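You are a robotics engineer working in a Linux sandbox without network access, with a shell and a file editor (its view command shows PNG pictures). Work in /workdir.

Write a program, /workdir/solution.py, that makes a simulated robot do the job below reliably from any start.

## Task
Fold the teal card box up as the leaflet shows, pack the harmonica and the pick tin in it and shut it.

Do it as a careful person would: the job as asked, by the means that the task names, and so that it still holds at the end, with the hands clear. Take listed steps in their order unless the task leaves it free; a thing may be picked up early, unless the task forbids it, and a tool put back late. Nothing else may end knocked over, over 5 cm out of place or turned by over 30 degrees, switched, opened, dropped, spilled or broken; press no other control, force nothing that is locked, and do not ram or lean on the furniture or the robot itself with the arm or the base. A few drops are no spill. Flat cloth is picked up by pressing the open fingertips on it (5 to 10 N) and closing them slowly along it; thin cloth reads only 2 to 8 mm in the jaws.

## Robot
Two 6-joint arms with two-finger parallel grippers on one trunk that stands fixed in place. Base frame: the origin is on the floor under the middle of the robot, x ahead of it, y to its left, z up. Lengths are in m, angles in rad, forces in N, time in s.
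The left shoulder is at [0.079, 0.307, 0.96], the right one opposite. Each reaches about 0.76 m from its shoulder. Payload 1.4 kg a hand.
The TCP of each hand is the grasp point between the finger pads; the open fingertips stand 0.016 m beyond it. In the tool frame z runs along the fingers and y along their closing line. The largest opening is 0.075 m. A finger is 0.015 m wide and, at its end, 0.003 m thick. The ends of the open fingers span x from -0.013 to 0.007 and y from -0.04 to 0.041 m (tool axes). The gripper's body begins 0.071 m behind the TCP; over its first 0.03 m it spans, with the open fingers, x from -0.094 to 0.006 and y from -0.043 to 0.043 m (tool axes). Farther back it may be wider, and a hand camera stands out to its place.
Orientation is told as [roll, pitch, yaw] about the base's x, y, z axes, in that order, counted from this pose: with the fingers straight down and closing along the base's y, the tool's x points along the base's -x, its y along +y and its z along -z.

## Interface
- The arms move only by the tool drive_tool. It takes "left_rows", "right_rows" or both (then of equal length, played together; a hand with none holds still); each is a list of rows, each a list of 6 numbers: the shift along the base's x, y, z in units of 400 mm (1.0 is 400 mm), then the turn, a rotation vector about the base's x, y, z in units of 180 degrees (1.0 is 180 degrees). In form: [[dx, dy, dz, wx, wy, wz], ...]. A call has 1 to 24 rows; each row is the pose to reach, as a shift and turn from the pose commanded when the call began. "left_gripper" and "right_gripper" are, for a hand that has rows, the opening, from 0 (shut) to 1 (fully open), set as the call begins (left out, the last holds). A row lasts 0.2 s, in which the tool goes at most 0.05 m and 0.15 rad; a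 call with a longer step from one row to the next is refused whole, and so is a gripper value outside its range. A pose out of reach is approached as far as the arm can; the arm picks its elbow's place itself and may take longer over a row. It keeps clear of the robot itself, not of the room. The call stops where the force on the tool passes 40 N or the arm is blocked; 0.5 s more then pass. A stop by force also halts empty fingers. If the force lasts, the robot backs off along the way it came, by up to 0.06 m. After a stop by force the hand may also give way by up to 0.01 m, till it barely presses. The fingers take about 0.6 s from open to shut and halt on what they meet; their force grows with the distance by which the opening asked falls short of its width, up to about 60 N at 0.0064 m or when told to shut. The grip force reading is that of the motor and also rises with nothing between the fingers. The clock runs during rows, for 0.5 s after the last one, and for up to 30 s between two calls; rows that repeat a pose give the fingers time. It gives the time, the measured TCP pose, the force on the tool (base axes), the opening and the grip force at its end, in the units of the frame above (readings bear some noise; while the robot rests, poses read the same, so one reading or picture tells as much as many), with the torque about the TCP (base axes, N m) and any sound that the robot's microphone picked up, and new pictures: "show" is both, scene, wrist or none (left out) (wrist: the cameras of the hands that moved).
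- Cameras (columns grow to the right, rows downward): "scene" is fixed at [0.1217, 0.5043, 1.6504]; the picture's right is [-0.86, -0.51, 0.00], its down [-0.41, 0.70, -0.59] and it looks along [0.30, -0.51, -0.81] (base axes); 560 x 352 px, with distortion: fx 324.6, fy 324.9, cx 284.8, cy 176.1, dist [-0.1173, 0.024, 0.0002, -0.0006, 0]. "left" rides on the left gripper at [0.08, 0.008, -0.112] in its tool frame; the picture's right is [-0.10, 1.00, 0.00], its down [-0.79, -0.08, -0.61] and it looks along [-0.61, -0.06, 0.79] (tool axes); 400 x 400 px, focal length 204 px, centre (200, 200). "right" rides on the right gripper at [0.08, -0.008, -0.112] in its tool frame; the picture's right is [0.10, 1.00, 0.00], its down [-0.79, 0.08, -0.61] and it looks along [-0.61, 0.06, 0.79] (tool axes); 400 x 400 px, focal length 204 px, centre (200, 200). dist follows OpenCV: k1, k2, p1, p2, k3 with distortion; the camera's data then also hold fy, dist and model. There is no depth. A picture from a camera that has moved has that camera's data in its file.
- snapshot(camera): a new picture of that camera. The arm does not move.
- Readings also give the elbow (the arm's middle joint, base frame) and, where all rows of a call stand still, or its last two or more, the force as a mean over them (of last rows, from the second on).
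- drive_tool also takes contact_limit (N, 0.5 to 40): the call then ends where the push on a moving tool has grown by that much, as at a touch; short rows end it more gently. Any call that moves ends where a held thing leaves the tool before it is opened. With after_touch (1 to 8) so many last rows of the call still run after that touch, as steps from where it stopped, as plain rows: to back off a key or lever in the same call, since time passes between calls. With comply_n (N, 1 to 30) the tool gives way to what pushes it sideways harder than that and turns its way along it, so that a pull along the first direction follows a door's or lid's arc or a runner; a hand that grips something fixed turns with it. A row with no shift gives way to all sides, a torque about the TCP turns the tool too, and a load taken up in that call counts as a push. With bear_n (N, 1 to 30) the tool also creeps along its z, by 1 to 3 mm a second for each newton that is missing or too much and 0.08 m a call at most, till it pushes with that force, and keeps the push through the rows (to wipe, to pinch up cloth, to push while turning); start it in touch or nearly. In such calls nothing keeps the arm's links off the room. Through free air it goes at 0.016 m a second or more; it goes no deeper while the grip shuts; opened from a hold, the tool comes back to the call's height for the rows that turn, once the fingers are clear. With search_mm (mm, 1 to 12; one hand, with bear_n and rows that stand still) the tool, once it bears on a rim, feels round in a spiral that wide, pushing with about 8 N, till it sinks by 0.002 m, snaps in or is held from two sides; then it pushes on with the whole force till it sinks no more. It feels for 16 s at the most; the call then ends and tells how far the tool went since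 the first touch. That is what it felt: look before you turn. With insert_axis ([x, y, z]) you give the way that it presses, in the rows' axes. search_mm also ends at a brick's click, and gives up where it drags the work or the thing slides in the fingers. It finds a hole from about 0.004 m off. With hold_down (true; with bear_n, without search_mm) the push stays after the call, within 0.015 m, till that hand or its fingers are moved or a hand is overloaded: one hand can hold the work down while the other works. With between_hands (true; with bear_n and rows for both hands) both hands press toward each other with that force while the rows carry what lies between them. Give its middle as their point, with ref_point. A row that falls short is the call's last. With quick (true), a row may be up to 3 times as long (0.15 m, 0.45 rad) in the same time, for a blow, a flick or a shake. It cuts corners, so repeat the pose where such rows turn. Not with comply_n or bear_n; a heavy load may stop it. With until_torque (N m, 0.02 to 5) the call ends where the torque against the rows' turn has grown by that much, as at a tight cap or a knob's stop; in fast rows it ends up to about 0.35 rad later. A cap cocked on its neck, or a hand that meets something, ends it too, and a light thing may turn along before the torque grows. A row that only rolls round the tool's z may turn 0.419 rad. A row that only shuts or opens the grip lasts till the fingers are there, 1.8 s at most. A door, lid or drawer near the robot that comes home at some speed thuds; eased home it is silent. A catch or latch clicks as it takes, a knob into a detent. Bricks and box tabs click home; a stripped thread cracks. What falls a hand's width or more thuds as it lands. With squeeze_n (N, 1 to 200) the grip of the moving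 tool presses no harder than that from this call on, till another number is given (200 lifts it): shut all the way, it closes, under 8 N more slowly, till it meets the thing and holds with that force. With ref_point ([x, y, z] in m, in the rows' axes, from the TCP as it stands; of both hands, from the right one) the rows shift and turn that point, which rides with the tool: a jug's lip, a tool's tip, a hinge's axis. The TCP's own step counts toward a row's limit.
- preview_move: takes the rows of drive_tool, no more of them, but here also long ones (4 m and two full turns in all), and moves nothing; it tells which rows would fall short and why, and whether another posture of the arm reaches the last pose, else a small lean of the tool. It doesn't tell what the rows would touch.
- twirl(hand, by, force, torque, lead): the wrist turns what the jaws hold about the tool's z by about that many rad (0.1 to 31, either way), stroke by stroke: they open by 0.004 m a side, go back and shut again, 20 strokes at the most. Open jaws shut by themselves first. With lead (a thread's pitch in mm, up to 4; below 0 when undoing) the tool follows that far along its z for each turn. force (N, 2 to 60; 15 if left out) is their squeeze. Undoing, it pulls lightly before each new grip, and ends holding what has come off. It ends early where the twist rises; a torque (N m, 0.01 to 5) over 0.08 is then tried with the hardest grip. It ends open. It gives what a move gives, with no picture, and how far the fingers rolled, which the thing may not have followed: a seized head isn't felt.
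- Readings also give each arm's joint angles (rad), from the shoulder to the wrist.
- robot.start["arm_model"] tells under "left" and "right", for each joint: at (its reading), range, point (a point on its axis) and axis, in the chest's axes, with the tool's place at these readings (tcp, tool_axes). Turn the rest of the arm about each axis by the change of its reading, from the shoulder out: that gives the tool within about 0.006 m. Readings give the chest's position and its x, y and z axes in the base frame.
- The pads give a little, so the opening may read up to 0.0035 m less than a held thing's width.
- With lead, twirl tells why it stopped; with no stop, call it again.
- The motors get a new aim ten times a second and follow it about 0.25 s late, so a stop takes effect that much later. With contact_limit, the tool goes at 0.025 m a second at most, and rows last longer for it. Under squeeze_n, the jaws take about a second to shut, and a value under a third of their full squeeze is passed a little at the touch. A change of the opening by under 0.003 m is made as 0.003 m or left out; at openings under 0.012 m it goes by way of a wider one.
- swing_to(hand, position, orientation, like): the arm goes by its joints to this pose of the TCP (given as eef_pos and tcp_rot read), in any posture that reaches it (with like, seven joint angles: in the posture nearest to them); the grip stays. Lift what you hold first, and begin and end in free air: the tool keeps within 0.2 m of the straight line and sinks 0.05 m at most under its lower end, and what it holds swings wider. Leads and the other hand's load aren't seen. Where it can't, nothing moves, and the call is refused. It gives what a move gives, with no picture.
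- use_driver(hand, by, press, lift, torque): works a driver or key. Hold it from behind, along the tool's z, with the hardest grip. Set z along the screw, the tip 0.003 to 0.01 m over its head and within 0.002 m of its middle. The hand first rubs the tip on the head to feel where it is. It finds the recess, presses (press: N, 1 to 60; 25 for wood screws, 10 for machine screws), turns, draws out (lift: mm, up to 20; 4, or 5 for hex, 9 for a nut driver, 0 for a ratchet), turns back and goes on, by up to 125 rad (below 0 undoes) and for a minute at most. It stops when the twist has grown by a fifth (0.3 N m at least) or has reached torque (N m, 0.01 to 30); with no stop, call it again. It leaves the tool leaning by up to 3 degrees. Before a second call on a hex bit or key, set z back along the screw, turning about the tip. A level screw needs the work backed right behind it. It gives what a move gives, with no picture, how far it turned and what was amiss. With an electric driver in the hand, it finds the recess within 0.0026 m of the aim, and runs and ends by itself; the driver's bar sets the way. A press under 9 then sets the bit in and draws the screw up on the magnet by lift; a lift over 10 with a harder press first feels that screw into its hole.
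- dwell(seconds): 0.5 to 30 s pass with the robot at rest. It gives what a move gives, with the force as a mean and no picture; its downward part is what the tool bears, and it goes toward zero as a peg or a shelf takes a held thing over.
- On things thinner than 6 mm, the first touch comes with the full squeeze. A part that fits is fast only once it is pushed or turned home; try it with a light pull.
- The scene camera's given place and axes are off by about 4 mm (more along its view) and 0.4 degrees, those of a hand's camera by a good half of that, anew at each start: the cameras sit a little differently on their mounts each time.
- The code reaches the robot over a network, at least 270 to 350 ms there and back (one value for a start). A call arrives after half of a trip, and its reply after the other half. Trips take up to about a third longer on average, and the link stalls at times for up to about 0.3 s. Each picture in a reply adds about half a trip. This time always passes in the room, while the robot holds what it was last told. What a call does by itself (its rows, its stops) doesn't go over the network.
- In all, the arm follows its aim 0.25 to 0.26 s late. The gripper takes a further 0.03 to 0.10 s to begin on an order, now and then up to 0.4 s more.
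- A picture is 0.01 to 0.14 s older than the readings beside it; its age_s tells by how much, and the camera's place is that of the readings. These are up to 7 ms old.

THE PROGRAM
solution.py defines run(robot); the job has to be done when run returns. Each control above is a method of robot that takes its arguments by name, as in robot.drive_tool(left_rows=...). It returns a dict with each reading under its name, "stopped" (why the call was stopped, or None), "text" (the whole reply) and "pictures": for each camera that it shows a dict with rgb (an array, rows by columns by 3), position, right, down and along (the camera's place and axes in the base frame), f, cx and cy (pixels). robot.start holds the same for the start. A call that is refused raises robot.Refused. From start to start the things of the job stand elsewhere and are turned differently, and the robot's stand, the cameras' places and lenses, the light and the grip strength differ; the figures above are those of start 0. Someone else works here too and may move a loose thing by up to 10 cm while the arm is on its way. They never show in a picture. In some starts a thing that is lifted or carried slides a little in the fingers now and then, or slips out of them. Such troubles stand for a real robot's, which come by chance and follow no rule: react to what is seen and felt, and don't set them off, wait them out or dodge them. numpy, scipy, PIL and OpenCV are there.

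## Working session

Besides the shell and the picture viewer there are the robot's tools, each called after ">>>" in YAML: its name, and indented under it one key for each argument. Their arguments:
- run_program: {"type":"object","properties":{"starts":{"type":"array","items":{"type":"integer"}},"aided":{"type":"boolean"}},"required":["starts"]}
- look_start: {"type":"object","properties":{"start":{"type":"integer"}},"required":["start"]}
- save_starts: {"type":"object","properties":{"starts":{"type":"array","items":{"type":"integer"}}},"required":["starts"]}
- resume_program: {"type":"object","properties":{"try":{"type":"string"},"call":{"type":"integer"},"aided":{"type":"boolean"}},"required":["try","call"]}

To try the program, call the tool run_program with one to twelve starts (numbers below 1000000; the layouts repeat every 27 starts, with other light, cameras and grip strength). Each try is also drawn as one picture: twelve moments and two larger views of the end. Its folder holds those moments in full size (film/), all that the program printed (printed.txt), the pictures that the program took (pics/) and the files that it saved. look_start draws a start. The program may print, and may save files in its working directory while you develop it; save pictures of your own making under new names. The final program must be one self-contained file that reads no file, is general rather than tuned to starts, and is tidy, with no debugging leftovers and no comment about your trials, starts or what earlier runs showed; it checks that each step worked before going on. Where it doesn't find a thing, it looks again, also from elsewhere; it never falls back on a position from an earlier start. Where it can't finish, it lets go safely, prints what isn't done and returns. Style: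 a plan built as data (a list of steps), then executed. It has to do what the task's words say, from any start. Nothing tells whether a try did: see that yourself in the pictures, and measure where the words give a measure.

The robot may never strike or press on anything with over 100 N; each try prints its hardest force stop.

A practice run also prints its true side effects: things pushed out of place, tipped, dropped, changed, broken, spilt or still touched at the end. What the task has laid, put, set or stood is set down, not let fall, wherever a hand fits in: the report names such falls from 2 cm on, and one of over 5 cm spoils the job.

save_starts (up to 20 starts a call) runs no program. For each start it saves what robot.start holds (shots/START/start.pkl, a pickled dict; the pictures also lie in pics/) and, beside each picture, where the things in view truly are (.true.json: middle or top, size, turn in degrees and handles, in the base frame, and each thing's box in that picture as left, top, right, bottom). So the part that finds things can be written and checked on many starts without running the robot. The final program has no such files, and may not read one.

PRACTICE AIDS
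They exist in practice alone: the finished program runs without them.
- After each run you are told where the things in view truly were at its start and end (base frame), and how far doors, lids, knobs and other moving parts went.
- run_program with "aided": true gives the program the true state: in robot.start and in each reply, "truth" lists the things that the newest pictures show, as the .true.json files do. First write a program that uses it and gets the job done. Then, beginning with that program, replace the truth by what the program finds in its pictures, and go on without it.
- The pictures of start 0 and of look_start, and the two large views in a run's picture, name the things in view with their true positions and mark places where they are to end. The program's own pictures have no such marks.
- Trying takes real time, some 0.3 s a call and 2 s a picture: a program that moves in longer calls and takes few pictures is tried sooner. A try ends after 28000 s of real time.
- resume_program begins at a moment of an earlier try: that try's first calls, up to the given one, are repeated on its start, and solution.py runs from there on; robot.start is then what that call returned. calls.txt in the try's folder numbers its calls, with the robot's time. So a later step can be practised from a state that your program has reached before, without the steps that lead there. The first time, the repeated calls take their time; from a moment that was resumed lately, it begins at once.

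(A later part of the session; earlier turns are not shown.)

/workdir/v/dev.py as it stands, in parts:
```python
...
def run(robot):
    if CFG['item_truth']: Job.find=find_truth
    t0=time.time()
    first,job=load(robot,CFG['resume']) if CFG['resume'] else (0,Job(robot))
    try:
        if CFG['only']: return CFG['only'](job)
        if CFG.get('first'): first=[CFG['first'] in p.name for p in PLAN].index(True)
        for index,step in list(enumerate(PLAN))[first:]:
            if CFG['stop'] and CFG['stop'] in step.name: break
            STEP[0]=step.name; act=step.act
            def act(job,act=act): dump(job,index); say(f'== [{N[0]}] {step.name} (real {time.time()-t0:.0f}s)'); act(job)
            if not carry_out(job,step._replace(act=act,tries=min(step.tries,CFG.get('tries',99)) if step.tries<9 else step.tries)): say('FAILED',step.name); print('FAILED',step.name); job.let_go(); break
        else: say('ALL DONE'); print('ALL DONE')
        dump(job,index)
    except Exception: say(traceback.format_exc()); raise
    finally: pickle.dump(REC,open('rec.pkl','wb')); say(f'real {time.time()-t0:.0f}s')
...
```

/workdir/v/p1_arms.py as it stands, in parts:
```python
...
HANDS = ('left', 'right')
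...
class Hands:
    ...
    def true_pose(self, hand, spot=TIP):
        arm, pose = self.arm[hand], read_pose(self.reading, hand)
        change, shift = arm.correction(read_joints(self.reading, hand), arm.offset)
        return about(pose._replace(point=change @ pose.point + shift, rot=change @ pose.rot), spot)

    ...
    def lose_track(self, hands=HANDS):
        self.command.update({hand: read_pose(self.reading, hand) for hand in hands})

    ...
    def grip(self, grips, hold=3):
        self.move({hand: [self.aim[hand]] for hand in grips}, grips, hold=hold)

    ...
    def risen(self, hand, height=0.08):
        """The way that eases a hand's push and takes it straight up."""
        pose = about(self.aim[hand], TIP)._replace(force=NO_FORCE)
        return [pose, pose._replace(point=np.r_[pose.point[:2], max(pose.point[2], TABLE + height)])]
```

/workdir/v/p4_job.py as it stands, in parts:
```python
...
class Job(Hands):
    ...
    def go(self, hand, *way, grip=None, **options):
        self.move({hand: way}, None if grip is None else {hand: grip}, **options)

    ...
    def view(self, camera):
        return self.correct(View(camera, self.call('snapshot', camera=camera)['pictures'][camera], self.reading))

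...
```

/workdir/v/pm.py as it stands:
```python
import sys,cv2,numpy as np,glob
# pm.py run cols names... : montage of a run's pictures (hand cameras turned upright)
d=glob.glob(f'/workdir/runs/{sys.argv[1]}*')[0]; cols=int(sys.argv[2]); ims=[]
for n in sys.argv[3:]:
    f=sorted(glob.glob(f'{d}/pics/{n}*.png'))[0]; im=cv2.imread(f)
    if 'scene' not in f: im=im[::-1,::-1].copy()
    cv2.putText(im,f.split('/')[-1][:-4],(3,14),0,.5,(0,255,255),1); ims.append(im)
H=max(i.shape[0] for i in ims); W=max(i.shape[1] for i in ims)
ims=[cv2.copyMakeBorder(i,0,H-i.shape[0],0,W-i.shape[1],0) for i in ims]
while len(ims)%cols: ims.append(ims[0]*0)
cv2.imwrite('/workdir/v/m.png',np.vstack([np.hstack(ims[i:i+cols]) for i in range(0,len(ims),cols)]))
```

>>> run_program:
  starts: [1,6,11,16,20,25]
  aided: true

```text
start 1: the program crashed; ended at 418 s after 192 calls; force stops 0; side effects: gift box front is still touched; gift box inner is still touched; picture: runs/071_start1/film.png
truly, at the start (base frame, m): teal card box middle [0.473, 0.001, 0.751], turned -74.0 degrees; teal card box inside top [0.475, 0.001, 0.753], turned -74.0 degrees; pick tin middle [0.535, -0.256, 0.759], turned -69.0 degrees; red plug middle [0.612, -0.441, 0.757], turned 90.0 degrees; red plug middle [0.612, -0.483, 0.757], turned 90.0 degrees; green plug middle [0.612, -0.524, 0.757], turned 90.0 degrees; teal card box right front ear middle [0.424, -0.128, 0.751], turned to -0.0 degrees (shut 90.0, open 0.0); teal card box left front ear middle [0.364, 0.084, 0.751], turned to -0.0 degrees (shut 90.0, open 0.0)
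truly, at the end (base frame, m): teal card box middle [0.544, -0.085, 0.892], turned -107.0 degrees; harmonica middle [0.522, 0.278, 0.76], turned -6.0 degrees; pick tin middle [0.535, -0.256, 0.759], turned -69.0 degrees; teal card box right front ear middle [0.484, -0.116, 0.939], turned to 89.6 degrees (shut 90.0, open 0.0); teal card box inner wall middle [0.506, -0.064, 0.926], turned to 101.4 degrees (shut 90.0, open 0.0); teal card box front wall middle [0.497, -0.062, 0.925], turned to 89.2 degrees (shut 90.0, open 0.0); teal card box wall top middle [0.506, -0.058, 0.948], turned to 72.1 degrees (shut 90.0, open 0.0); teal card box right side middle [0.526, -0.161, 0.937], turned to 89.4 degrees (shut 90.0, open 0.0); teal card box right back ear middle [0.585, -0.155, 0.92], turned to 83.2 degrees (shut 90.0, open 0.0); teal card box left side middle [0.574, 0.0, 0.893], turned to 89.1 degrees (shut 90.0, open 0.0); teal card box back wall middle [0.619, -0.112, 0.878], turned to -0.6 degrees (shut 90.0, open 0.0); teal card box left back ear middle [0.62, -0.043, 0.889], turned to 81.3 degrees (shut 90.0, open 0.0); teal card box lid middle [0.688, -0.137, 0.864], turned to 0.2 degrees (shut 90.0, open 0.0); teal card box left lid wing middle [0.718, -0.046, 0.838], turned to 0.3 degrees (shut 90.0, open 0.0); teal card box lid flap middle [0.753, -0.16, 0.851], turned to 0.7 degrees (shut 90.0, open 0.0); box leaflet middle [0.856, -0.026, 0.883], turned -83.0 degrees
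truly, parts that move: teal card box right front ear turns from 90 (shut) to 0 (open) degrees: -0 at the start, -31.2 to 147.3 on the way, 89.6 at the end; teal card box left front ear turns from 90 (shut) to 0 (open) degrees: -0 at the start, -21.7 to 148.3 on the way, 89.6 at the end; teal card box left side turns from 90 (shut) to 0 (open) degrees: -0 at the start, -0 to 143.9 on the way, 89.1 at the end; teal card box left back ear turns from 90 (shut) to 0 (open) degrees: 0 at the start, -21.7 to 150.4 on the way, 81.3 at the end; teal card box left lid wing turns from 90 (shut) to 0 (open) degrees: 0 at the start, 0 to 0.3 on the way, 0.3 at the end; teal card box front wall turns from 90 (shut) to 0 (open) degrees: -0 at the start, -0 to 91.8 on the way, 89.2 at the end; teal card box back wall turns from 90 (shut) to 0 (open) degrees: -0 at the start, -2.9 to 0.3 on the way, -0.6 at the end; teal card box wall top turns from 90 (shut) to 0 (open) degrees: -0 at the start, -0 to 98.1 on the way, 72.1 at the end
Traceback (most recent call last):
  File "solution.py", line 1638, in run
    if not carry_out(job,step._replace(act=act,tries=min(step.tries,CFG.get('tries',99)) if step.tries<9 else step.tries)): say('FAILED',step.name); print('FAILED',step.name); job.let_go(); break
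           ~~~~~~~~~^^^^^^^^^^^^^^^^^^^^^^^^^^^^^^^^^^^^^^^^^^^^^^^^^^^^^^^^^^^^^^^^^^^^^^^^^^^^^^^^^^^^^^^^^^^^^^^^^^^^^^
  File "solution.py", line 1494, in carry_out
    attempt(job, step, step.act)
    ~~~~~~~^^^^^^^^^^^^^^^^^^^^^
  File "solution.py", line 1484, in attempt
    job.look(step.outcomes)
    ~~~~~~~~^^^^^^^^^^^^^^^
  File "solution.py", line 846, in look
    raise Hitch('the box cannot be made out')
<run_path>.Hitch: the box cannot be made out

start 6: the program crashed; ended at 415 s after 191 calls; force stops 0; side effects: gift box is still touched; gift box front is still touched; gift box inner is still touched; picture: runs/071_start6/film.png
truly, at the start (base frame, m): teal card box middle [0.507, -0.113, 0.751], turned -114.0 degrees; harmonica middle [0.522, 0.142, 0.76], turned -154.0 degrees; teal card box inside top [0.509, -0.114, 0.753], turned -114.0 degrees; pick tin middle [0.544, -0.314, 0.759], turned -92.0 degrees; teal card box right front ear middle [0.386, -0.179, 0.751], turned to -0.0 degrees (shut 90.0, open 0.0); teal card box right side middle [0.461, -0.214, 0.751], turned to -0.0 degrees (shut 90.0, open 0.0)
truly, at the end (base frame, m): teal card box middle [0.537, -0.073, 0.917], turned -109.0 degrees; harmonica middle [0.441, 0.279, 0.76], turned 180.0 degrees; teal card box inside top [0.538, -0.073, 0.919], turned -109.0 degrees; pick tin middle [0.544, -0.314, 0.759], turned -92.0 degrees; teal card box right front ear middle [0.47, -0.108, 0.951], turned to 89.6 degrees (shut 90.0, open 0.0); teal card box front wall middle [0.486, -0.052, 0.945], turned to 89.9 degrees (shut 90.0, open 0.0); teal card box inner wall middle [0.492, -0.054, 0.947], turned to 108.2 degrees (shut 90.0, open 0.0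); teal card box wall top middle [0.492, -0.052, 0.969], turned to 72.0 degrees (shut 90.0, open 0.0); teal card box right side middle [0.511, -0.153, 0.949], turned to 88.4 degrees (shut 90.0, open 0.0); teal card box right back ear middle [0.572, -0.147, 0.943], turned to 83.3 degrees (shut 90.0, open 0.0); teal card box left side middle [0.567, 0.011, 0.933], turned to 88.4 degrees (shut 90.0, open 0.0); teal card box back wall middle [0.612, -0.099, 0.911], turned to -0.7 degrees (shut 90.0, open 0.0); teal card box left back ear middle [0.613, -0.033, 0.931], turned to 80.9 degrees (shut 90.0, open 0.0); teal card box lid middle [0.682, -0.124, 0.903], turned to -1.1 degrees (shut 90.0, open 0.0); teal card box right lid wing middle [0.653, -0.218, 0.912], turned to 0.0 degrees (shut 90.0, open 0.0); teal card box left lid wing middle [0.717, -0.032, 0.893], turned to 0.1 degrees (shut 90.0, open 0.0)
truly, parts that move: teal card box right front ear turns from 90 (shut) to 0 (open) degrees: -0 at the start, -23.7 to 149 on the way, 89.6 at the end; teal card box right side turns from 90 (shut) to 0 (open) degrees: -0 at the start, -0 to 144.7 on the way, 88.4 at the end; teal card box left front ear turns from 90 (shut) to 0 (open) degrees: -0 at the start, -21.7 to 148.5 on the way, 89.6 at the end; teal card box inner wall turns from 90 (shut) to 0 (open) degrees: -0 at the start, -0 to 108.2 on the way, 108.2 at the end; teal card box left side turns from 90 (shut) to 0 (open) degrees: -0 at the start, -0 to 143.9 on the way, 88.4 at the end; teal card box wall top turns from 90 (shut) to 0 (open) degrees: -0 at the start, -0 to 98.6 on the way, 72 at the end; teal card box front wall turns from 90 (shut) to 0 (open) degrees: -0 at the start, -0 to 92.7 on the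 way, 89.9 at the end; teal card box left back ear turns from 90 (shut) to 0 (open) degrees: 0 at the start, -21.6 to 150.8 on the way, 80.9 at the end
Traceback (most recent call last):
  File "solution.py", line 1638, in run
    if not carry_out(job,step._replace(act=act,tries=min(step.tries,CFG.get('tries',99)) if step.tries<9 else step.tries)): say('FAILED',step.name); print('FAILED',step.name); job.let_go(); break
           ~~~~~~~~~^^^^^^^^^^^^^^^^^^^^^^^^^^^^^^^^^^^^^^^^^^^^^^^^^^^^^^^^^^^^^^^^^^^^^^^^^^^^^^^^^^^^^^^^^^^^^^^^^^^^^^
  File "solution.py", line 1494, in carry_out
    attempt(job, step, step.act)
    ~~~~~~~^^^^^^^^^^^^^^^^^^^^^
  File "solution.py", line 1484, in attempt
    job.look(step.outcomes)
    ~~~~~~~~^^^^^^^^^^^^^^^
  File "solution.py", line 846, in look
    raise Hitch('the box cannot be made out')
<run_path>.Hitch: the box cannot be made out

start 11: the program crashed; ended at 385 s after 179 calls; force stops 0; side effects: gift box is still touched; gift box front is still touched; gift box inner is still touched; gift box does not stay where it was left; picture: runs/071_start11/film.png
truly, at the start (base frame, m): teal card box middle [0.505, 0.017, 0.751], turned -152.0 degrees; harmonica middle [0.491, 0.293, 0.76], turned -26.0 degrees; teal card box inside top [0.506, 0.015, 0.753], turned -152.0 degrees; pick tin middle [0.475, -0.259, 0.759], turned -88.0 degrees; teal card box right front ear middle [0.369, 0.037, 0.751], turned to -0.0 degrees (shut 90.0, open 0.0); teal card box inner wall middle [0.441, 0.134, 0.751], turned to -0.0 degrees (shut 90.0, open 0.0); teal card box wall top middle [0.454, 0.111, 0.751], turned to -0.0 degrees (shut 90.0, open 0.0); teal card box right side middle [0.408, -0.036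, 0.751], turned to -0.0 degrees (shut 90.0, open 0.0); teal card box front wall middle [0.467, 0.087, 0.751], turned to -0.0 degrees (shut 90.0, open 0.0); teal card box right back ear middle [0.446, -0.106, 0.751], turned to 0.0 degrees (shut 90.0, open 0.0); teal card box left front ear middle [0.563, 0.141, 0.751], turned to -0.0 degrees (shut 90.0, open 0.0); teal card box back wall middle [0.543, -0.054, 0.751], turned to -0.0 degrees (shut 90.0, open 0.0); red plug middle [0.612, -0.441, 0.757], turned 90.0 degrees; red plug middle [0.612, -0.483, 0.757], turned 90.0 degrees; green plug middle [0.612, -0.524, 0.757], turned 90.0 degrees; teal card box right lid wing middle [0.492, -0.169, 0.751], turned to 0.0 degrees (shut 90.0, open 0.0)
truly, at the end (base frame, m): teal card box middle [0.535, -0.065, 0.923], turned -110.0 degrees; harmonica middle [0.491, 0.293, 0.76], turned -26.0 degrees; teal card box inside top [0.537, -0.065, 0.925], turned -110.0 degrees; pick tin middle [0.475, -0.259, 0.759], turned -88.0 degrees; teal card box right front ear middle [0.467, -0.101, 0.951], turned to 89.5 degrees (shut 90.0, open 0.0); teal card box front wall middle [0.484, -0.046, 0.952], turned to 88.0 degrees (shut 90.0, open 0.0); teal card box inner wall middle [0.499, -0.052, 0.964], turned to 133.8 degrees (shut 90.0, open 0.0); teal card box wall top middle [0.485, -0.047, 0.979], turned to 6.3 degrees (shut 90.0, open 0.0); teal card box right side middle [0.507, -0.147, 0.945], turned to 89.7 degrees (shut 90.0, open 0.0); teal card box right back ear middle [0.569, -0.142, 0.94], turned to 83.3 degrees (shut 90.0, open 0.0); teal card box left side middle [0.567, 0.016, 0.948], turned to 89.6 degrees (shut 90.0, open 0.0); teal card box back wall middle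 [0.61, -0.092, 0.915], turned to -1.3 degrees (shut 90.0, open 0.0); teal card box left back ear middle [0.611, -0.028, 0.942], turned to 83.3 degrees (shut 90.0, open 0.0); teal card box lid middle [0.68, -0.118, 0.905], turned to -0.7 degrees (shut 90.0, open 0.0); teal card box right lid wing middle [0.648, -0.211, 0.903], turned to 0.1 degrees (shut 90.0, open 0.0); teal card box left lid wing middle [0.717, -0.026, 0.906], turned to 0.2 degrees (shut 90.0, open 0.0)
truly, parts that move: teal card box right front ear turns from 90 (shut) to 0 (open) degrees: -0 at the start, -23.7 to 149 on the way, 89.5 at the end; teal card box inner wall turns from 90 (shut) to 0 (open) degrees: -0 at the start, -0 to 133.8 on the way, 133.8 at the end; teal card box wall top turns from 90 (shut) to 0 (open) degrees: -0 at the start, -0 to 98.5 on the way, 6.3 at the end; teal card box right side turns from 90 (shut) to 0 (open) degrees: -0 at the start, -0 to 144.7 on the way, 89.7 at the end; teal card box front wall turns from 90 (shut) to 0 (open) degrees: -0 at the start, -0 to 92.7 on the way, 88 at the end; teal card box right back ear turns from 90 (shut) to 0 (open) degrees: 0 at the start, -23.7 to 149.9 on the way, 83.3 at the end; teal card box left front ear turns from 90 (shut) to 0 (open) degrees: -0 at the start, -12.4 to 146.7 on the way, 89.5 at the end; teal card box back wall turns from 90 (shut) to 0 (open) degrees: -0 at the start, -1.3 to 0.2 on the way, -1.3 at the end
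Traceback (most recent call last):
  File "solution.py", line 1638, in run
    if not carry_out(job,step._replace(act=act,tries=min(step.tries,CFG.get('tries',99)) if step.tries<9 else step.tries)): say('FAILED',step.name); print('FAILED',step.name); job.let_go(); break
           ~~~~~~~~~^^^^^^^^^^^^^^^^^^^^^^^^^^^^^^^^^^^^^^^^^^^^^^^^^^^^^^^^^^^^^^^^^^^^^^^^^^^^^^^^^^^^^^^^^^^^^^^^^^^^^^
  File "solution.py", line 1494, in carry_out
    attempt(job, step, step.act)
    ~~~~~~~^^^^^^^^^^^^^^^^^^^^^
  File "solution.py", line 1484, in attempt
    job.look(step.outcomes)
    ~~~~~~~~^^^^^^^^^^^^^^^
  File "solution.py", line 846, in look
    raise Hitch('the box cannot be made out')
<run_path>.Hitch: the box cannot be made out

start 16: the program crashed; ended at 384 s after 179 calls; force stops 0; side effects: gift box is still touched; gift box front is still touched; gift box inner is still touched; picture: runs/071_start16/film.png
truly, at the start (base frame, m): teal card box middle [0.442, -0.026, 0.751], turned -10.0 degrees; harmonica middle [0.465, 0.302, 0.76], turned 9.0 degrees; teal card box inside top [0.442, -0.025, 0.753], turned -10.0 degrees; pick tin middle [0.485, -0.234, 0.759], turned -88.0 degrees; green plug middle [0.562, -0.474, 0.757], turned 90.0 degrees; red plug middle [0.562, -0.433, 0.757], turned 90.0 degrees; green plug middle [0.562, -0.516, 0.757], turned 90.0 degrees; red plug middle [0.562, -0.391, 0.757], turned 90.0 degrees; teal card box left lid wing middle [0.372, 0.146, 0.751], turned to 0.0 degrees (shut 90.0, open 0.0); teal card box inner wall middle [0.419, -0.158, 0.751], turned to -0.0 degrees (shut 90.0, open 0.0); teal card box lid flap middle [0.481, 0.196, 0.751], turned to 0.0 degrees (shut 90.0, open 0.0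); teal card box wall top middle [0.424, -0.132, 0.751], turned to -0.0 degrees (shut 90.0, open 0.0)
truly, at the end (base frame, m): teal card box middle [0.544, -0.067, 0.921], turned -108.0 degrees; harmonica middle [0.465, 0.302, 0.76], turned 9.0 degrees; teal card box inside top [0.546, -0.068, 0.922], turned -108.0 degrees; pick tin middle [0.485, -0.234, 0.759], turned -88.0 degrees; teal card box right front ear middle [0.478, -0.106, 0.95], turned to 89.6 degrees (shut 90.0, open 0.0); teal card box front wall middle [0.492, -0.05, 0.949], turned to 90.0 degrees (shut 90.0, open 0.0); teal card box inner wall middle [0.499, -0.052, 0.95], turned to 107.8 degrees (shut 90.0, open 0.0); teal card box wall top middle [0.498, -0.052, 0.973], turned to 72.4 degrees (shut 90.0, open 0.0); teal card box right side middle [0.519, -0.151, 0.945], turned to 88.6 degrees (shut 90.0, open 0.0); teal card box right back ear middle [0.581, -0.143, 0.941], turned to 82.8 degrees (shut 90.0, open 0.0); teal card box left side middle [0.573, 0.015, 0.943], turned to 88.6 degrees (shut 90.0, open 0.0); teal card box back wall middle [0.62, -0.092, 0.914], turned to -0.6 degrees (shut 90.0, open 0.0); teal card box left back ear middle [0.623, -0.028, 0.939], turned to 72.8 degrees (shut 90.0, open 0.0); teal card box lid middle [0.691, -0.116, 0.906], turned to -1.0 degrees (shut 90.0, open 0.0); teal card box right lid wing middle [0.663, -0.211, 0.907], turned to 0.2 degrees (shut 90.0, open 0.0); teal card box left lid wing middle [0.724, -0.023, 0.905], turned to 0.0 degrees (shut 90.0, open 0.0)
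truly, parts that move: teal card box left lid wing turns from 90 (shut) to 0 (open) degrees: 0 at the start, 0 to 0 on the way, 0 at the end; teal card box inner wall turns from 90 (shut) to 0 (open) degrees: -0 at the start, -0 to 107.9 on the way, 107.8 at the end; teal card box lid flap turns from 90 (shut) to 0 (open) degrees: 0 at the start, 0 to 0.2 on the way, 0.2 at the end; teal card box wall top turns from 90 (shut) to 0 (open) degrees: -0 at the start, -0 to 98.5 on the way, 72.4 at the end; teal card box lid turns from 90 (shut) to 0 (open) degrees: -0 at the start, -1 to 0.3 on the way, -1 at the end; teal card box left back ear turns from 90 (shut) to 0 (open) degrees: 0 at the start, -26.9 to 149.2 on the way, 72.8 at the end; teal card box back wall turns from 90 (shut) to 0 (open) degrees: -0 at the start, -0.6 to 0.2 on the way, -0.6 at the end; teal card box right lid wing turns from 90 (shut) to 0 (open) degrees: 0 at the start, 0 to 0.2 on the way, 0.2 at the end
Traceback (most recent call last):
  File "solution.py", line 1638, in run
    if not carry_out(job,step._replace(act=act,tries=min(step.tries,CFG.get('tries',99)) if step.tries<9 else step.tries)): say('FAILED',step.name); print('FAILED',step.name); job.let_go(); break
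           ~~~~~~~~~^^^^^^^^^^^^^^^^^^^^^^^^^^^^^^^^^^^^^^^^^^^^^^^^^^^^^^^^^^^^^^^^^^^^^^^^^^^^^^^^^^^^^^^^^^^^^^^^^^^^^^
  File "solution.py", line 1494, in carry_out
    attempt(job, step, step.act)
    ~~~~~~~^^^^^^^^^^^^^^^^^^^^^
  File "solution.py", line 1484, in attempt
    job.look(step.outcomes)
    ~~~~~~~~^^^^^^^^^^^^^^^
  File "solution.py", line 846, in look
    raise Hitch('the box cannot be made out')
<run_path>.Hitch: the box cannot be made out

start 20: the program crashed; ended at 472 s after 221 calls; force stops 0; side effects: gift box front is still touched; gift box inner is still touched; picture: runs/071_start20/film.png
truly, at the start (base frame, m): teal card box middle [0.441, 0.037, 0.751], turned 76.0 degrees; harmonica middle [0.457, 0.349, 0.76], turned -30.0 degrees; teal card box inside top [0.439, 0.037, 0.753], turned 76.0 degrees; pick tin middle [0.433, -0.193, 0.759], turned -54.0 degrees; teal card box right lid wing middle [0.311, 0.171, 0.751], turned to 0.0 degrees (shut 90.0, open 0.0); teal card box lid middle [0.29, 0.074, 0.751], turned to -0.0 degrees (shut 90.0, open 0.0); teal card box right back ear middle [0.39, 0.162, 0.751], turned to 0.0 degrees (shut 90.0, open 0.0); teal card box lid flap middle [0.222, 0.091, 0.751], turned to -0.0 degrees (shut 90.0, open 0.0); teal card box back wall middle [0.363, 0.056, 0.751], turned to -0.0 degrees (shut 90.0, open 0.0); teal card box right side middle [0.467, 0.143, 0.751], turned to -0.0 degrees (shut 90.0, open 0.0); teal card box left lid wing middle [0.264, -0.021, 0.751], turned to 0.0 degrees (shut 90.0, open 0.0); teal card box left back ear middle [0.337, -0.051, 0.751], turned to 0.0 degrees (shut 90.0, open 0.0); teal card box right front ear middle [0.547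, 0.123, 0.751], turned to -0.0 degrees (shut 90.0, open 0.0); teal card box left side middle [0.414, -0.07, 0.751], turned to 0.0 degrees (shut 90.0, open 0.0); teal card box front wall middle [0.519, 0.017, 0.751], turned to -0.0 degrees (shut 90.0, open 0.0); red plug middle [0.562, -0.433, 0.757], turned 90.0 degrees
truly, at the end (base frame, m): teal card box middle [0.54, -0.073, 0.912], turned -107.0 degrees; harmonica middle [0.457, 0.349, 0.76], turned -30.0 degrees; pick tin middle [0.443, -0.305, 0.759], turned -75.0 degrees; teal card box right front ear middle [0.478, -0.101, 0.958], turned to 89.6 degrees (shut 90.0, open 0.0); teal card box front wall middle [0.491, -0.048, 0.94], turned to 89.9 degrees (shut 90.0, open 0.0); teal card box inner wall middle [0.498, -0.049, 0.941], turned to 106.9 degrees (shut 90.0, open 0.0); teal card box wall top middle [0.499, -0.042, 0.963], turned to 73.4 degrees (shut 90.0, open 0.0); teal card box right side middle [0.52, -0.145, 0.962], turned to 88.5 degrees (shut 90.0, open 0.0); teal card box left side middle [0.569, 0.013, 0.907], turned to 88.5 degrees (shut 90.0, open 0.0); teal card box back wall middle [0.616, -0.099, 0.905], turned to 1.5 degrees (shut 90.0, open 0.0); teal card box left back ear middle [0.615, -0.029, 0.911], turned to 84.1 degrees (shut 90.0, open 0.0); teal card box lid middle [0.687, -0.122, 0.901], turned to 1.3 degrees (shut 90.0, open 0.0); teal card box left lid wing middle [0.717, -0.033, 0.87], turned to 0.1 degrees (shut 90.0, open 0.0); teal card box lid flap middle [0.754, -0.144, 0.898], turned to 0.1 degrees (shut 90.0, open 0.0); box leaflet middle [0.849, 0.012, 0.883], turned -106.0 degrees; orange t-shirt middle [0.685, 0.419, 0.784], its own corners (two of the hem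, then the upper outer ends) [[0.764, 0.423, 0.751], [0.694, 0.411, 0.751], [0.631, 0.514, 0.751], [0.738, 0.357, 0.751]], the middle of its top edge [0.604, 0.431, 0.76], 17% lying open
truly, parts that move: teal card box right lid wing turns from 90 (shut) to 0 (open) degrees: 0 at the start, 0 to 0.3 on the way, 0.3 at the end; teal card box lid turns from 90 (shut) to 0 (open) degrees: -0 at the start, -0.7 to 1.3 on the way, 1.3 at the end; teal card box right back ear turns from 90 (shut) to 0 (open) degrees: 0 at the start, -19.3 to 148.4 on the way, 83.1 at the end; teal card box lid flap turns from 90 (shut) to 0 (open) degrees: -0 at the start, -0 to 0.2 on the way, 0.1 at the end; teal card box back wall turns from 90 (shut) to 0 (open) degrees: -0 at the start, -1.6 to 1.5 on the way, 1.5 at the end; teal card box right side turns from 90 (shut) to 0 (open) degrees: -0 at the start, -0 to 143.1 on the way, 88.5 at the end; teal card box left lid wing turns from 90 (shut) to 0 (open) degrees: 0 at the start, 0 to 0.3 on the way, 0.1 at the end; teal card box left back ear turns from 90 (shut) to 0 (open) degrees: 0 at the start, -21.8 to 149.9 on the way, 84.1 at the end
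clear the pick tin away: the fingers missed the pick tin
Traceback (most recent call last):
  File "solution.py", line 1638, in run
    if not carry_out(job,step._replace(act=act,tries=min(step.tries,CFG.get('tries',99)) if step.tries<9 else step.tries)): say('FAILED',step.name); print('FAILED',step.name); job.let_go(); break
           ~~~~~~~~~^^^^^^^^^^^^^^^^^^^^^^^^^^^^^^^^^^^^^^^^^^^^^^^^^^^^^^^^^^^^^^^^^^^^^^^^^^^^^^^^^^^^^^^^^^^^^^^^^^^^^^
  File "solution.py", line 1494, in carry_out
    attempt(job, step, step.act)
    ~~~~~~~^^^^^^^^^^^^^^^^^^^^^
  File "solution.py", line 1484, in attempt
    job.look(step.outcomes)
    ~~~~~~~~^^^^^^^^^^^^^^^
  File "solution.py", line 846, in look
    raise Hitch('the box cannot be made out')
<run_path>.Hitch: the box cannot be made out

start 25: the program crashed; ended at 475 s after 218 calls; force stops 0; side effects: gift box front is still touched; gift box inner is still touched; picture: runs/071_start25/film.png
truly, at the start (base frame, m): teal card box middle [0.503, 0.124, 0.751], turned -54.0 degrees; harmonica middle [0.54, 0.378, 0.76], turned -34.0 degrees; teal card box inside top [0.504, 0.125, 0.753], turned -54.0 degrees; pick tin middle [0.543, -0.181, 0.759], turned -54.0 degrees; green plug middle [0.612, -0.424, 0.757], turned 90.0 degrees; red plug middle [0.612, -0.383, 0.757], turned 90.0 degrees; green plug middle [0.612, -0.466, 0.757], turned 90.0 degrees; red plug middle [0.612, -0.341, 0.757], turned 90.0 degrees; teal card box left side middle [0.438, 0.213, 0.751], turned to -0.0 degrees (shut 90.0, open 0.0); teal card box left back ear middle [0.503, 0.26, 0.751], turned to 0.0 degrees (shut 90.0, open 0.0); teal card box left front ear middle [0.371, 0.165, 0.751], turned to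 -0.0 degrees (shut 90.0, open 0.0)
truly, at the end (base frame, m): teal card box middle [0.545, -0.084, 0.908], turned -108.0 degrees; harmonica middle [0.54, 0.378, 0.76], turned -34.0 degrees; pick tin middle [0.426, -0.281, 0.759], turned -68.0 degrees; teal card box right front ear middle [0.483, -0.108, 0.957], turned to 89.6 degrees (shut 90.0, open 0.0); teal card box front wall middle [0.496, -0.057, 0.934], turned to 89.8 degrees (shut 90.0, open 0.0); teal card box wall top middle [0.505, -0.049, 0.956], turned to 74.2 degrees (shut 90.0, open 0.0); teal card box right side middle [0.525, -0.152, 0.964], turned to 88.8 degrees (shut 90.0, open 0.0); teal card box right back ear middle [0.585, -0.148, 0.95], turned to 83.8 degrees (shut 90.0, open 0.0); teal card box left side middle [0.574, 0.0, 0.895], turned to 88.8 degrees (shut 90.0, open 0.0); teal card box back wall middle [0.62, -0.111, 0.902], turned to -0.1 degrees (shut 90.0, open 0.0); teal card box left back ear middle [0.62, -0.042, 0.901], turned to 81.8 degrees (shut 90.0, open 0.0); teal card box lid middle [0.69, -0.137, 0.895], turned to -0.5 degrees (shut 90.0, open 0.0); teal card box right lid wing middle [0.665, -0.224, 0.934], turned to 0.1 degrees (shut 90.0, open 0.0); teal card box left lid wing middle [0.721, -0.051, 0.856], turned to 1.2 degrees (shut 90.0, open 0.0); teal card box lid flap middle [0.756, -0.161, 0.889], turned to 0.1 degrees (shut 90.0, open 0.0); box leaflet middle [0.856, 0.13, 0.883], turned -95.0 degrees
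truly, parts that move: teal card box left side turns from 90 (shut) to 0 (open) degrees: -0 at the start, -0.1 to 146.1 on the way, 88.8 at the end; teal card box left back ear turns from 90 (shut) to 0 (open) degrees: 0 at the start, -27.5 to 149.3 on the way, 81.8 at the end; teal card box left front ear turns from 90 (shut) to 0 (open) degrees: -0 at the start, -27.5 to 149.3 on the way, 89.6 at the end; teal card box front wall turns from 90 (shut) to 0 (open) degrees: -0 at the start, -0 to 92.2 on the way, 89.8 at the end; teal card box wall top turns from 90 (shut) to 0 (open) degrees: -0 at the start, -0 to 97.4 on the way, 74.2 at the end; teal card box inner wall turns from 90 (shut) to 0 (open) degrees: -0 at the start, -0 to 106.1 on the way, 106.1 at the end; teal card box back wall turns from 90 (shut) to 0 (open) degrees: -0 at the start, -0.4 to 0.2 on the way, -0.1 at the end; teal card box left lid wing turns from 90 (shut) to 0 (open) degrees: 0 at the start, 0 to 1.2 on the way, 1.2 at the end
Traceback (most recent call last):
  File "solution.py", line 1638, in run
    if not carry_out(job,step._replace(act=act,tries=min(step.tries,CFG.get('tries',99)) if step.tries<9 else step.tries)): say('FAILED',step.name); print('FAILED',step.name); job.let_go(); break
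           ~~~~~~~~~^^^^^^^^^^^^^^^^^^^^^^^^^^^^^^^^^^^^^^^^^^^^^^^^^^^^^^^^^^^^^^^^^^^^^^^^^^^^^^^^^^^^^^^^^^^^^^^^^^^^^^
  File "solution.py", line 1494, in carry_out
    attempt(job, step, step.act)
    ~~~~~~~^^^^^^^^^^^^^^^^^^^^^
  File "solution.py", line 1484, in attempt
    job.look(step.outcomes)
    ~~~~~~~~^^^^^^^^^^^^^^^
  File "solution.py", line 846, in look
    raise Hitch('the box cannot be made out')
<run_path>.Hitch: the box cannot be made out
```

```bash
cd /workdir; sed -i 's/except Exception: say(traceback.format_exc()); raise/except Exception as e: say(traceback.format_exc()[-900:]); builtins.print("CRASH",repr(e))/' v/dev.py; v/L 071_start6 . 140 | sed -n '/roll the front/,$p' | head -24; v/L 071 'TRUE|==|PRINT' 110 | grep -A1 -E "side up|ears|####" | grep -E "TRUE|####" | cut -c1-100; v/L 071_start20 . 150 | sed -n '/find the pick/,/lay the/p'
```

```text
== [156] roll the front wall over (real 401s)
#157 318s l -34,20,-1 aim -32,20,0 f 0,0,-18 w0.0 | r 24,-171,95 aim 21,-168,95 f 0,0,0 w0.0 | 
#158 321s r 20,-73,89 aim 21,-72,89 f 0,1,0 w0.0 | 
#159 322s r 20,-78,88 aim 21,-75,88 f 0,0,0 w53.6 | 
#160 324s r 25,-88,81 aim 21,-84,86 f 0,0,0 w53.6 | 
#161 328s r 25,-22,58 aim 21,-14,50 f 0,0,-4 w53.6 | 
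  !! {'hands': '21@3/14'}
#162 332s l -130,-30,107 aim -130,-30,110 f 0,0,0 w0.0 | 
#163 334s r 25,-23,51 aim 21,-14,41 f 0,0,-7 w50.4 | 
#164 335s r 24,-26,45 aim 21,-17,32 f 0,0,-8 w44.0 | 
#165 337s r 19,-67,83 aim 21,-67,86 f 0,0,0 w54.4 | 
#166 339s r 22,-93,118 aim 21,-92,120 f 0,0,0 w54.4 | 
#167 342s l -90,30,180 aim -90,30,180 f 0,0,0 w0.0 | r 89,29,181 aim 90,30,180 f 0,0,0 w0.0 | 
   TRUE (425,7,-90.0) rs=86 ls=85 rfe=84 lfe=84 rbe=84 lbe=81 fw=52 wt=45 iw=4  
   err (-2.3,-4.2,0.2) [1.9s] share 0.93
== [169] roll the front wall over (real 434s)
#170 349s l -35,20,-0 aim -32,20,0 f 0,0,-18 w0.0 | r 22,-170,96 aim 21,-168,95 f 0,0,0 w0.0 | 
#171 350s r 22,-85,80 aim 21,-84,80 f 0,0,0 w54.4 | 
#172 354s r 21,-17,49 aim 21,-14,50 f 0,0,-4 w54.4 | 
  !! {'hands': '21@3/14'}
#173 358s l -130,-31,108 aim -130,-30,110 f 0,0,0 w0.0 | 
#174 359s r 22,-21,36 aim 21,-14,41 f 0,0,-7 w51.2 | 
#175 361s r 24,-25,20 aim 21,-17,32 f 0,0,-8 w45.2 | 
#176 362s r 27,-31,13 aim 21,-23,23 f 0,0,-8 w37.2 | 
##### /workdir/runs/071_start1
   TRUE (434,-1,274.0) ls=84 lfe=-8 lbe=-8  
   TRUE (434,6,275.0) rs=80 ls=84 lfe=-8 lbe=-8  
   TRUE (434,6,275.0) rs=87 ls=84 rfe=-14 lfe=-8 rbe=-14 lbe=-8  
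   TRUE (432,6,276.0) rs=87 ls=82 rfe=-14 lfe=84 rbe=-14 lbe=85  
   TRUE (430,5,274.0) rs=88 ls=82 rfe=83 lfe=84 rbe=85 lbe=82  
##### /workdir/runs/071_start11
   TRUE (424,-2,266.0) ls=82  
   TRUE (425,0,266.0) rs=85 ls=82 rfe=-10 rbe=-10  
   TRUE (422,3,268.0) rs=85 ls=83 rfe=-10 lfe=83 rbe=-10 lbe=84  
   TRUE (421,3,268.0) rs=85 ls=83 rfe=84 lfe=83 rbe=84 lbe=84  
##### /workdir/runs/071_start16
   TRUE (418,-6,272.0) ls=86 lfe=-12 lbe=-12  
   TRUE (418,-5,272.0) rs=85 ls=86 rfe=-9 lfe=-12 rbe=-9 lbe=-12  
   TRUE (417,-5,272.0) rs=84 ls=80 rfe=-9 lfe=84 rbe=-9 lbe=85  
   TRUE (416,-7,271.0) rs=85 ls=81 rfe=84 lfe=84 rbe=84 lbe=73  
##### /workdir/runs/071_start20
   TRUE (418,-8,-89.0) ls=84 lfe=-8 lbe=-8  
   TRUE (418,0,-88.0) rs=84 ls=84 rfe=-7 lfe=-8 rbe=-7 lbe=-8  
   TRUE (417,1,-88.0) rs=84 ls=80 rfe=-7 lfe=84 rbe=-7 lbe=85  
   TRUE (417,1,-88.0) rs=83 ls=80 rfe=84 lfe=84 rbe=84 lbe=85  
##### /workdir/runs/071_start25
   TRUE (411,-3,271.0) ls=86 lfe=-12 lbe=-12  
   TRUE (411,-1,271.0) rs=85 ls=86 rfe=-11 lfe=-12 rbe=-11 lbe=-12  
   TRUE (411,0,271.0) rs=85 ls=84 rfe=-11 lfe=84 rbe=-11 lbe=85  
   TRUE (410,-1,270.0) rs=84 ls=84 rfe=84 lfe=84 rbe=85 lbe=82  
##### /workdir/runs/071_start6
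   TRUE (421,-8,268.0) ls=84 lfe=-8 lbe=-8  
   TRUE (422,-4,268.0) rs=85 ls=84 rfe=-10 lfe=-8 rbe=-10 lbe=-8  
   TRUE (420,-3,270.0) rs=85 ls=84 rfe=-10 lfe=84 rbe=-10 lbe=85  
   TRUE (419,-4,270.0) rs=80 ls=84 rfe=83 lfe=84 rbe=85 lbe=81  
== [38] find the pick tin (real 98s)
#39 60s l 268,182,181 aim 267,187,180 f 0,0,0 w0.0 | 
#40 61s r -395,25,179 aim -394,26,180 f 0,0,0 w0.0 | 
#41 63s swing r 411,-241,951 
   SPOT #42 pick tin 1.10 at 431,-195 0 true 433,-193,759 -54.0 tilt 0
== [42] clear the pick tin away (real 105s)
#43 65s l 268,182,181 aim 267,187,180 f 0,0,0 w0.0 | 
#44 66s r -223,-47,77 aim -227,-48,75 f 0,0,0 w75.0 | 
   SPOT #45 pick tin 1.04 at 430,-195 0 true 433,-193,759 -54.0 tilt 0
#46 69s r -224,-48,8 aim -227,-46,4 f 0,0,0 w75.0 | 
#47 71s r -226,-46,5 aim -227,-46,4 f 0,0,0 w0.0 | 
PRINT clear the pick tin away: the fingers missed the pick tin
#48 72s l 268,182,181 aim 267,187,180 f 0,0,0 w0.0 | r -226,-46,5 aim -227,-46,4 f 0,0,0 w0.0 | 
#49 74s l 268,183,181 aim 267,187,180 f 0,0,0 w26.0 | r -226,-46,5 aim -227,-46,4 f 0,0,0 w26.0 | 
#50 76s l 268,183,181 aim 267,187,180 f 0,0,0 w26.0 | r -227,-46,127 aim -227,-46,130 f 0,0,0 w26.0 | 
#51 80s l 95,-8,182 aim 95,-8,180 f 0,0,0 w0.0 | r -81,-52,182 aim -80,-50,180 f 0,0,0 w0.0 | 
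   TRUE (441,37,76.0)   
   err (-2.0,-0.6,0.3) [0.3s] share 1.00
== [53] clear the pick tin away (real 125s)
#54 84s l 267,187,181 aim 267,187,180 f 0,0,0 w0.0 | 
#55 88s r -226,-46,78 aim -227,-45,75 f 0,0,0 w75.0 | 
   SPOT #56 pick tin 0.85 at 352,-180 0 true 353,-178,759 -53.0 tilt 0
#57 90s r -230,31,78 aim -231,33,75 f 0,0,0 w75.0 | 
   SPOT #58 pick tin 1.07 at 350,-178 0 true 353,-178,759 -53.0 tilt 0
#59 93s r -229,34,5 aim -229,36,4 f 0,0,0 w75.0 | 
#60 95s r -229,35,4 aim -229,36,4 f 0,0,0 w48.3 | 
#61 98s r -336,-83,14 aim -336,-83,15 f 0,0,0 w48.3 | 
#62 99s r -335,-81,-2 aim -336,-83,0 f 0,0,-2 w48.3 | 
#63 101s r -336,-82,-3 aim -336,-83,0 f 0,0,-2 w58.3 | 
#64 102s r -337,-80,88 aim -336,-84,90 f 0,0,0 w58.3 | 
   SPOT #65 pick tin 1.07 at 438,-309 0 true 443,-305,759 -75.0 tilt 0
#66 106s l 94,-7,181 aim 95,-8,180 f 0,0,0 w0.0 | r -81,-52,183 aim -80,-50,180 f 0,0,0 w0.0 | 
   TRUE (441,37,76.0)   
   err (-1.7,-0.5,0.4) [0.3s] share 1.00
== [68] lay the blank in place (real 155s)
```

```bash
cd /workdir; v/L 071_start6 . 170 | sed -n '/#176/,/#186/p';  v/L 071 . 120 | grep -E "####|== .*roll|aim 21,-17,32|aim 21,-14,50"
```

```text
#176 362s r 27,-31,13 aim 21,-23,23 f 0,0,-8 w37.2 | 
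#177 364s r 27,-39,9 aim 21,-29,17 f 0,0,-6 w28.8 | 
#178 366s r 25,-40,10 aim 21,-38,13 f 0,0,-4 w21.6 |  stopped in row 3 (right hand): the held thing left the tool; the commanded pose is now the measured one
#179 367s l -129,-31,109 aim -130,-30,110 f 0,0,0 w0.0 | r 25,-40,9 aim 21,-38,13 f 0,0,-4 w22.0 | 
#180 369s r 24,-46,9 aim 21,-47,11 f 0,0,-3 w17.6 | 
#181 371s r 27,-53,6 aim 24,-52,9 f 0,0,-3 w44.8 | 
#182 373s r 28,-53,85 aim 24,-52,90 f 0,0,0 w45.2 | 
#183 376s l -90,29,178 aim -90,30,180 f 0,0,0 w0.0 | r 90,28,180 aim 90,30,180 f 0,0,0 w8.4 | 
   TRUE (509,-74,-109.0) rs=88 ls=88 rfe=90 lfe=90 rbe=83 lbe=81 fw=90 wt=72 iw=108 tilt 7 
   err (-86.3,76.8,19.2) rs-5 ls-4 rfe-3 lfe-4 rbe+4 fw-38 wt-27 iw-104 [17.7s] share 0.07
#186 396s l -90,-0,179 aim -90,0,180 f 0,0,0 w0.0 | r 91,-4,176 aim 90,-0,180 f 0,0,0 w8.4 | 
##### /workdir/runs/071_start1
== [145] roll the front wall over (real 390s)
#150 303s r 24,-25,57 aim 21,-14,50 f -0,0,-4 w53.4 | 
#153 310s r 39,-40,9 aim 21,-17,32 f 0,0,-8 w44.7 | 
== [170] roll the front wall over (real 461s)
#173 357s r 19,-25,56 aim 21,-14,50 f 0,0,-4 w54.0 | 
#176 364s r 26,-28,17 aim 21,-17,32 f 0,0,-8 w45.0 | 
##### /workdir/runs/071_start11
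== [144] roll the front wall over (real 364s)
#149 303s r 25,-26,59 aim 21,-14,50 f 0,0,-4 w54.0 | 
#152 309s r 25,-28,46 aim 21,-17,32 f 0,0,-8 w44.5 | 
== [157] roll the front wall over (real 395s)
#160 328s r 24,-22,50 aim 21,-14,50 f 0,0,-4 w54.3 | 
#163 335s r 25,-25,25 aim 21,-17,32 f 0,0,-8 w45.2 | 
##### /workdir/runs/071_start16
== [145] roll the front wall over (real 361s)
#150 304s r 25,-23,58 aim 21,-14,50 f 0,0,-4 w53.6 | 
#153 311s r 24,-24,46 aim 21,-17,32 f 0,0,-8 w45.0 | 
== [158] roll the front wall over (real 392s)
#161 330s r 23,-19,49 aim 21,-14,50 f 0,0,-3 w54.0 | 
#164 337s r 25,-25,24 aim 21,-17,32 f 0,0,-8 w44.8 | 
##### /workdir/runs/071_start20
== [187] roll the front wall over (real 459s)
#192 389s r 25,-24,57 aim 21,-14,50 f -0,0,-4 w53.3 | 
#195 396s r 26,-25,49 aim 21,-17,32 f 0,0,-8 w44.8 | 
== [200] roll the front wall over (real 494s)
#203 415s r 23,-20,49 aim 21,-14,50 f -0,0,-4 w54.2 | 
#206 422s r 26,-25,21 aim 21,-17,32 f 0,0,-8 w45.2 | 
##### /workdir/runs/071_start25
== [162] roll the front wall over (real 420s)
#167 344s r 23,-18,58 aim 21,-14,50 f -0,0,-3 w54.0 | 
#170 351s r 23,-20,47 aim 21,-17,32 f 0,0,-8 w44.8 | 
== [175] roll the front wall over (real 461s)
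#178 373s r 30,-81,34 aim 21,-14,50 f -0,0,-4 w53.6 | 
#181 379s r 39,-39,9 aim 21,-17,32 f 0,0,-8 w45.1 | 
== [197] roll the front wall over (real 517s)
#200 420s r 22,-18,48 aim 21,-14,50 f 0,0,-4 w54.0 | 
#203 426s r 26,-21,20 aim 21,-17,32 f 0,0,-8 w45.1 | 
##### /workdir/runs/071_start6
== [156] roll the front wall over (real 401s)
#161 328s r 25,-22,58 aim 21,-14,50 f 0,0,-4 w53.6 | 
#164 335s r 24,-26,45 aim 21,-17,32 f 0,0,-8 w44.0 | 
== [169] roll the front wall over (real 434s)
#172 354s r 21,-17,49 aim 21,-14,50 f 0,0,-4 w54.4 | 
#175 361s r 24,-25,20 aim 21,-17,32 f 0,0,-8 w45.2 | 
```

```bash
cd /workdir; ls runs/071_start6/film | head -20; sed -n 176,186p runs/071_start6/calls.txt | cut -c1-200; ls runs/071_start6/pics | tail -8; python3 v/pm.py 071_start6 2 $(ls runs/071_start6/pics/*.png | tail -6 | head -2 | xargs -n1 basename | sed 's/.png//')
```

```text
00_0s.png
01_18s.png
02_36s.png
03_67s.png
04_86s.png
05_115s.png
06_138s.png
07_174s.png
08_214s.png
09_277s.png
10_332s.png
11_415s.png
176 362.3 s drive_tool
177 364.3 s drive_tool
178 365.6 s drive_tool
179 367.1 s drive_tool
180 369.4 s drive_tool
181 371.1 s drive_tool
182 372.7 s drive_tool
183 376.1 s drive_tool
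184 376.4 s snapshot
185 376.9 s snapshot
186 395.9 s drive_tool
223_left.json
223_left.png
224_right.json
224_right.png
226_left.json
226_left.png
227_right.json
227_right.png
```

View /workdir/v/m.png

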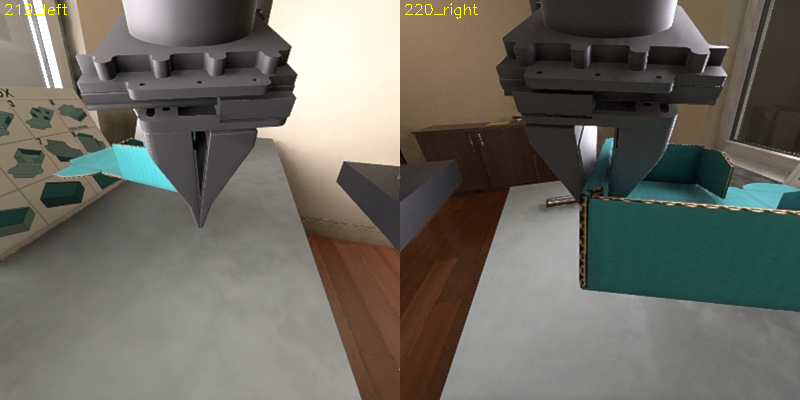

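```bash
cd /workdir; cat > v/exp.py <<'EOF'
def exp(job):
    job.lose_track(); job.aim={h:job.true_pose(h) for h in HANDS}; job.squeeze=10; STEP[0]='x'; N[0]=180
    job.view('right'); job.view('left')
    job.grip({'right':0.6}); job.view('left')
    job.go('right',*job.risen('right',0.04)); job.view('left')
    job.go('right',*job.risen('right',0.09)); job.view('left')
EOF
v/mk "resume='/workdir/runs/071_start6/state_169.pkl',only=exp,spy=['x']"
```

```text
(no output)
```

>>> resume_program:
  try: "071_start6"
  call: 180
  aided: true

```text
start 6: the program ran to its end; ended at 379 s after 11 calls; force stops 0; side effects: gift box front is still touched; gift box inner is still touched; picture: runs/072_start6/film.png
truly, at the start (base frame, m): teal card box middle [0.507, -0.113, 0.751], turned -114.0 degrees; harmonica middle [0.522, 0.142, 0.76], turned -154.0 degrees; teal card box inside top [0.509, -0.114, 0.753], turned -114.0 degrees; pick tin middle [0.544, -0.314, 0.759], turned -92.0 degrees; teal card box right front ear middle [0.386, -0.179, 0.751], turned to -0.0 degrees (shut 90.0, open 0.0); teal card box right side middle [0.461, -0.214, 0.751], turned to -0.0 degrees (shut 90.0, open 0.0)
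truly, at the end (base frame, m): teal card box middle [0.399, 0.001, 0.816], turned -91.0 degrees; harmonica middle [0.441, 0.279, 0.76], turned 180.0 degrees; teal card box inside top [0.401, 0.001, 0.817], turned -91.0 degrees; pick tin middle [0.544, -0.314, 0.759], turned -92.0 degrees; teal card box right front ear middle [0.347, -0.055, 0.846], turned to 89.1 degrees (shut 90.0, open 0.0); teal card box inner wall middle [0.367, 0.003, 0.857], turned to 63.2 degrees (shut 90.0, open 0.0); teal card box front wall middle [0.342, 0.003, 0.846], turned to 83.8 degrees (shut 90.0, open 0.0); teal card box wall top middle [0.345, 0.003, 0.87], turned to 66.0 degrees (shut 90.0, open 0.0); teal card box right side middle [0.399, -0.086, 0.841], turned to 88.3 degrees (shut 90.0, open 0.0); teal card box left side middle [0.403, 0.089, 0.839], turned to 88.3 degrees (shut 90.0, open 0.0); teal card box left front ear middle [0.349, 0.061, 0.845], turned to 89.1 degrees (shut 90.0, open 0.0); teal card box right back ear middle [0.456, -0.061, 0.835], turned to 83.7 degrees (shut 90.0, open 0.0); teal card box left back ear middle [0.46, 0.061, 0.834], turned to 81.0 degrees (shut 90.0, open 0.0); teal card box back wall middle [0.479, -0.001, 0.808], turned to -0.3 degrees (shut 90.0, open 0.0); teal card box left lid wing middle [0.558, 0.096, 0.799], turned to 0.1 degrees (shut 90.0, open 0.0); teal card box lid middle [0.553, -0.002, 0.801], turned to 0.4 degrees (shut 90.0, open 0.0)
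truly, parts that move: teal card box right front ear turns from 90 (shut) to 0 (open) degrees: -0 at the start, -23.7 to 149 on the way, 89.1 at the end; teal card box right side turns from 90 (shut) to 0 (open) degrees: -0 at the start, -0 to 144.7 on the way, 88.3 at the end; teal card box left front ear turns from 90 (shut) to 0 (open) degrees: -0 at the start, -21.7 to 148.5 on the way, 89.1 at the end; teal card box inner wall turns from 90 (shut) to 0 (open) degrees: -0 at the start, -0 to 91.3 on the way, 63.2 at the end; teal card box left side turns from 90 (shut) to 0 (open) degrees: -0 at the start, -0 to 143.9 on the way, 88.3 at the end; teal card box wall top turns from 90 (shut) to 0 (open) degrees: -0 at the start, -0 to 98.6 on the way, 66 at the end; teal card box front wall turns from 90 (shut) to 0 (open) degrees: -0 at the start, -0 to 92.7 on the way, 83.8 at the end; teal card box left back ear turns from 90 (shut) to 0 (open) degrees: 0 at the start, -21.6 to 150.8 on the way, 81 at the end
```

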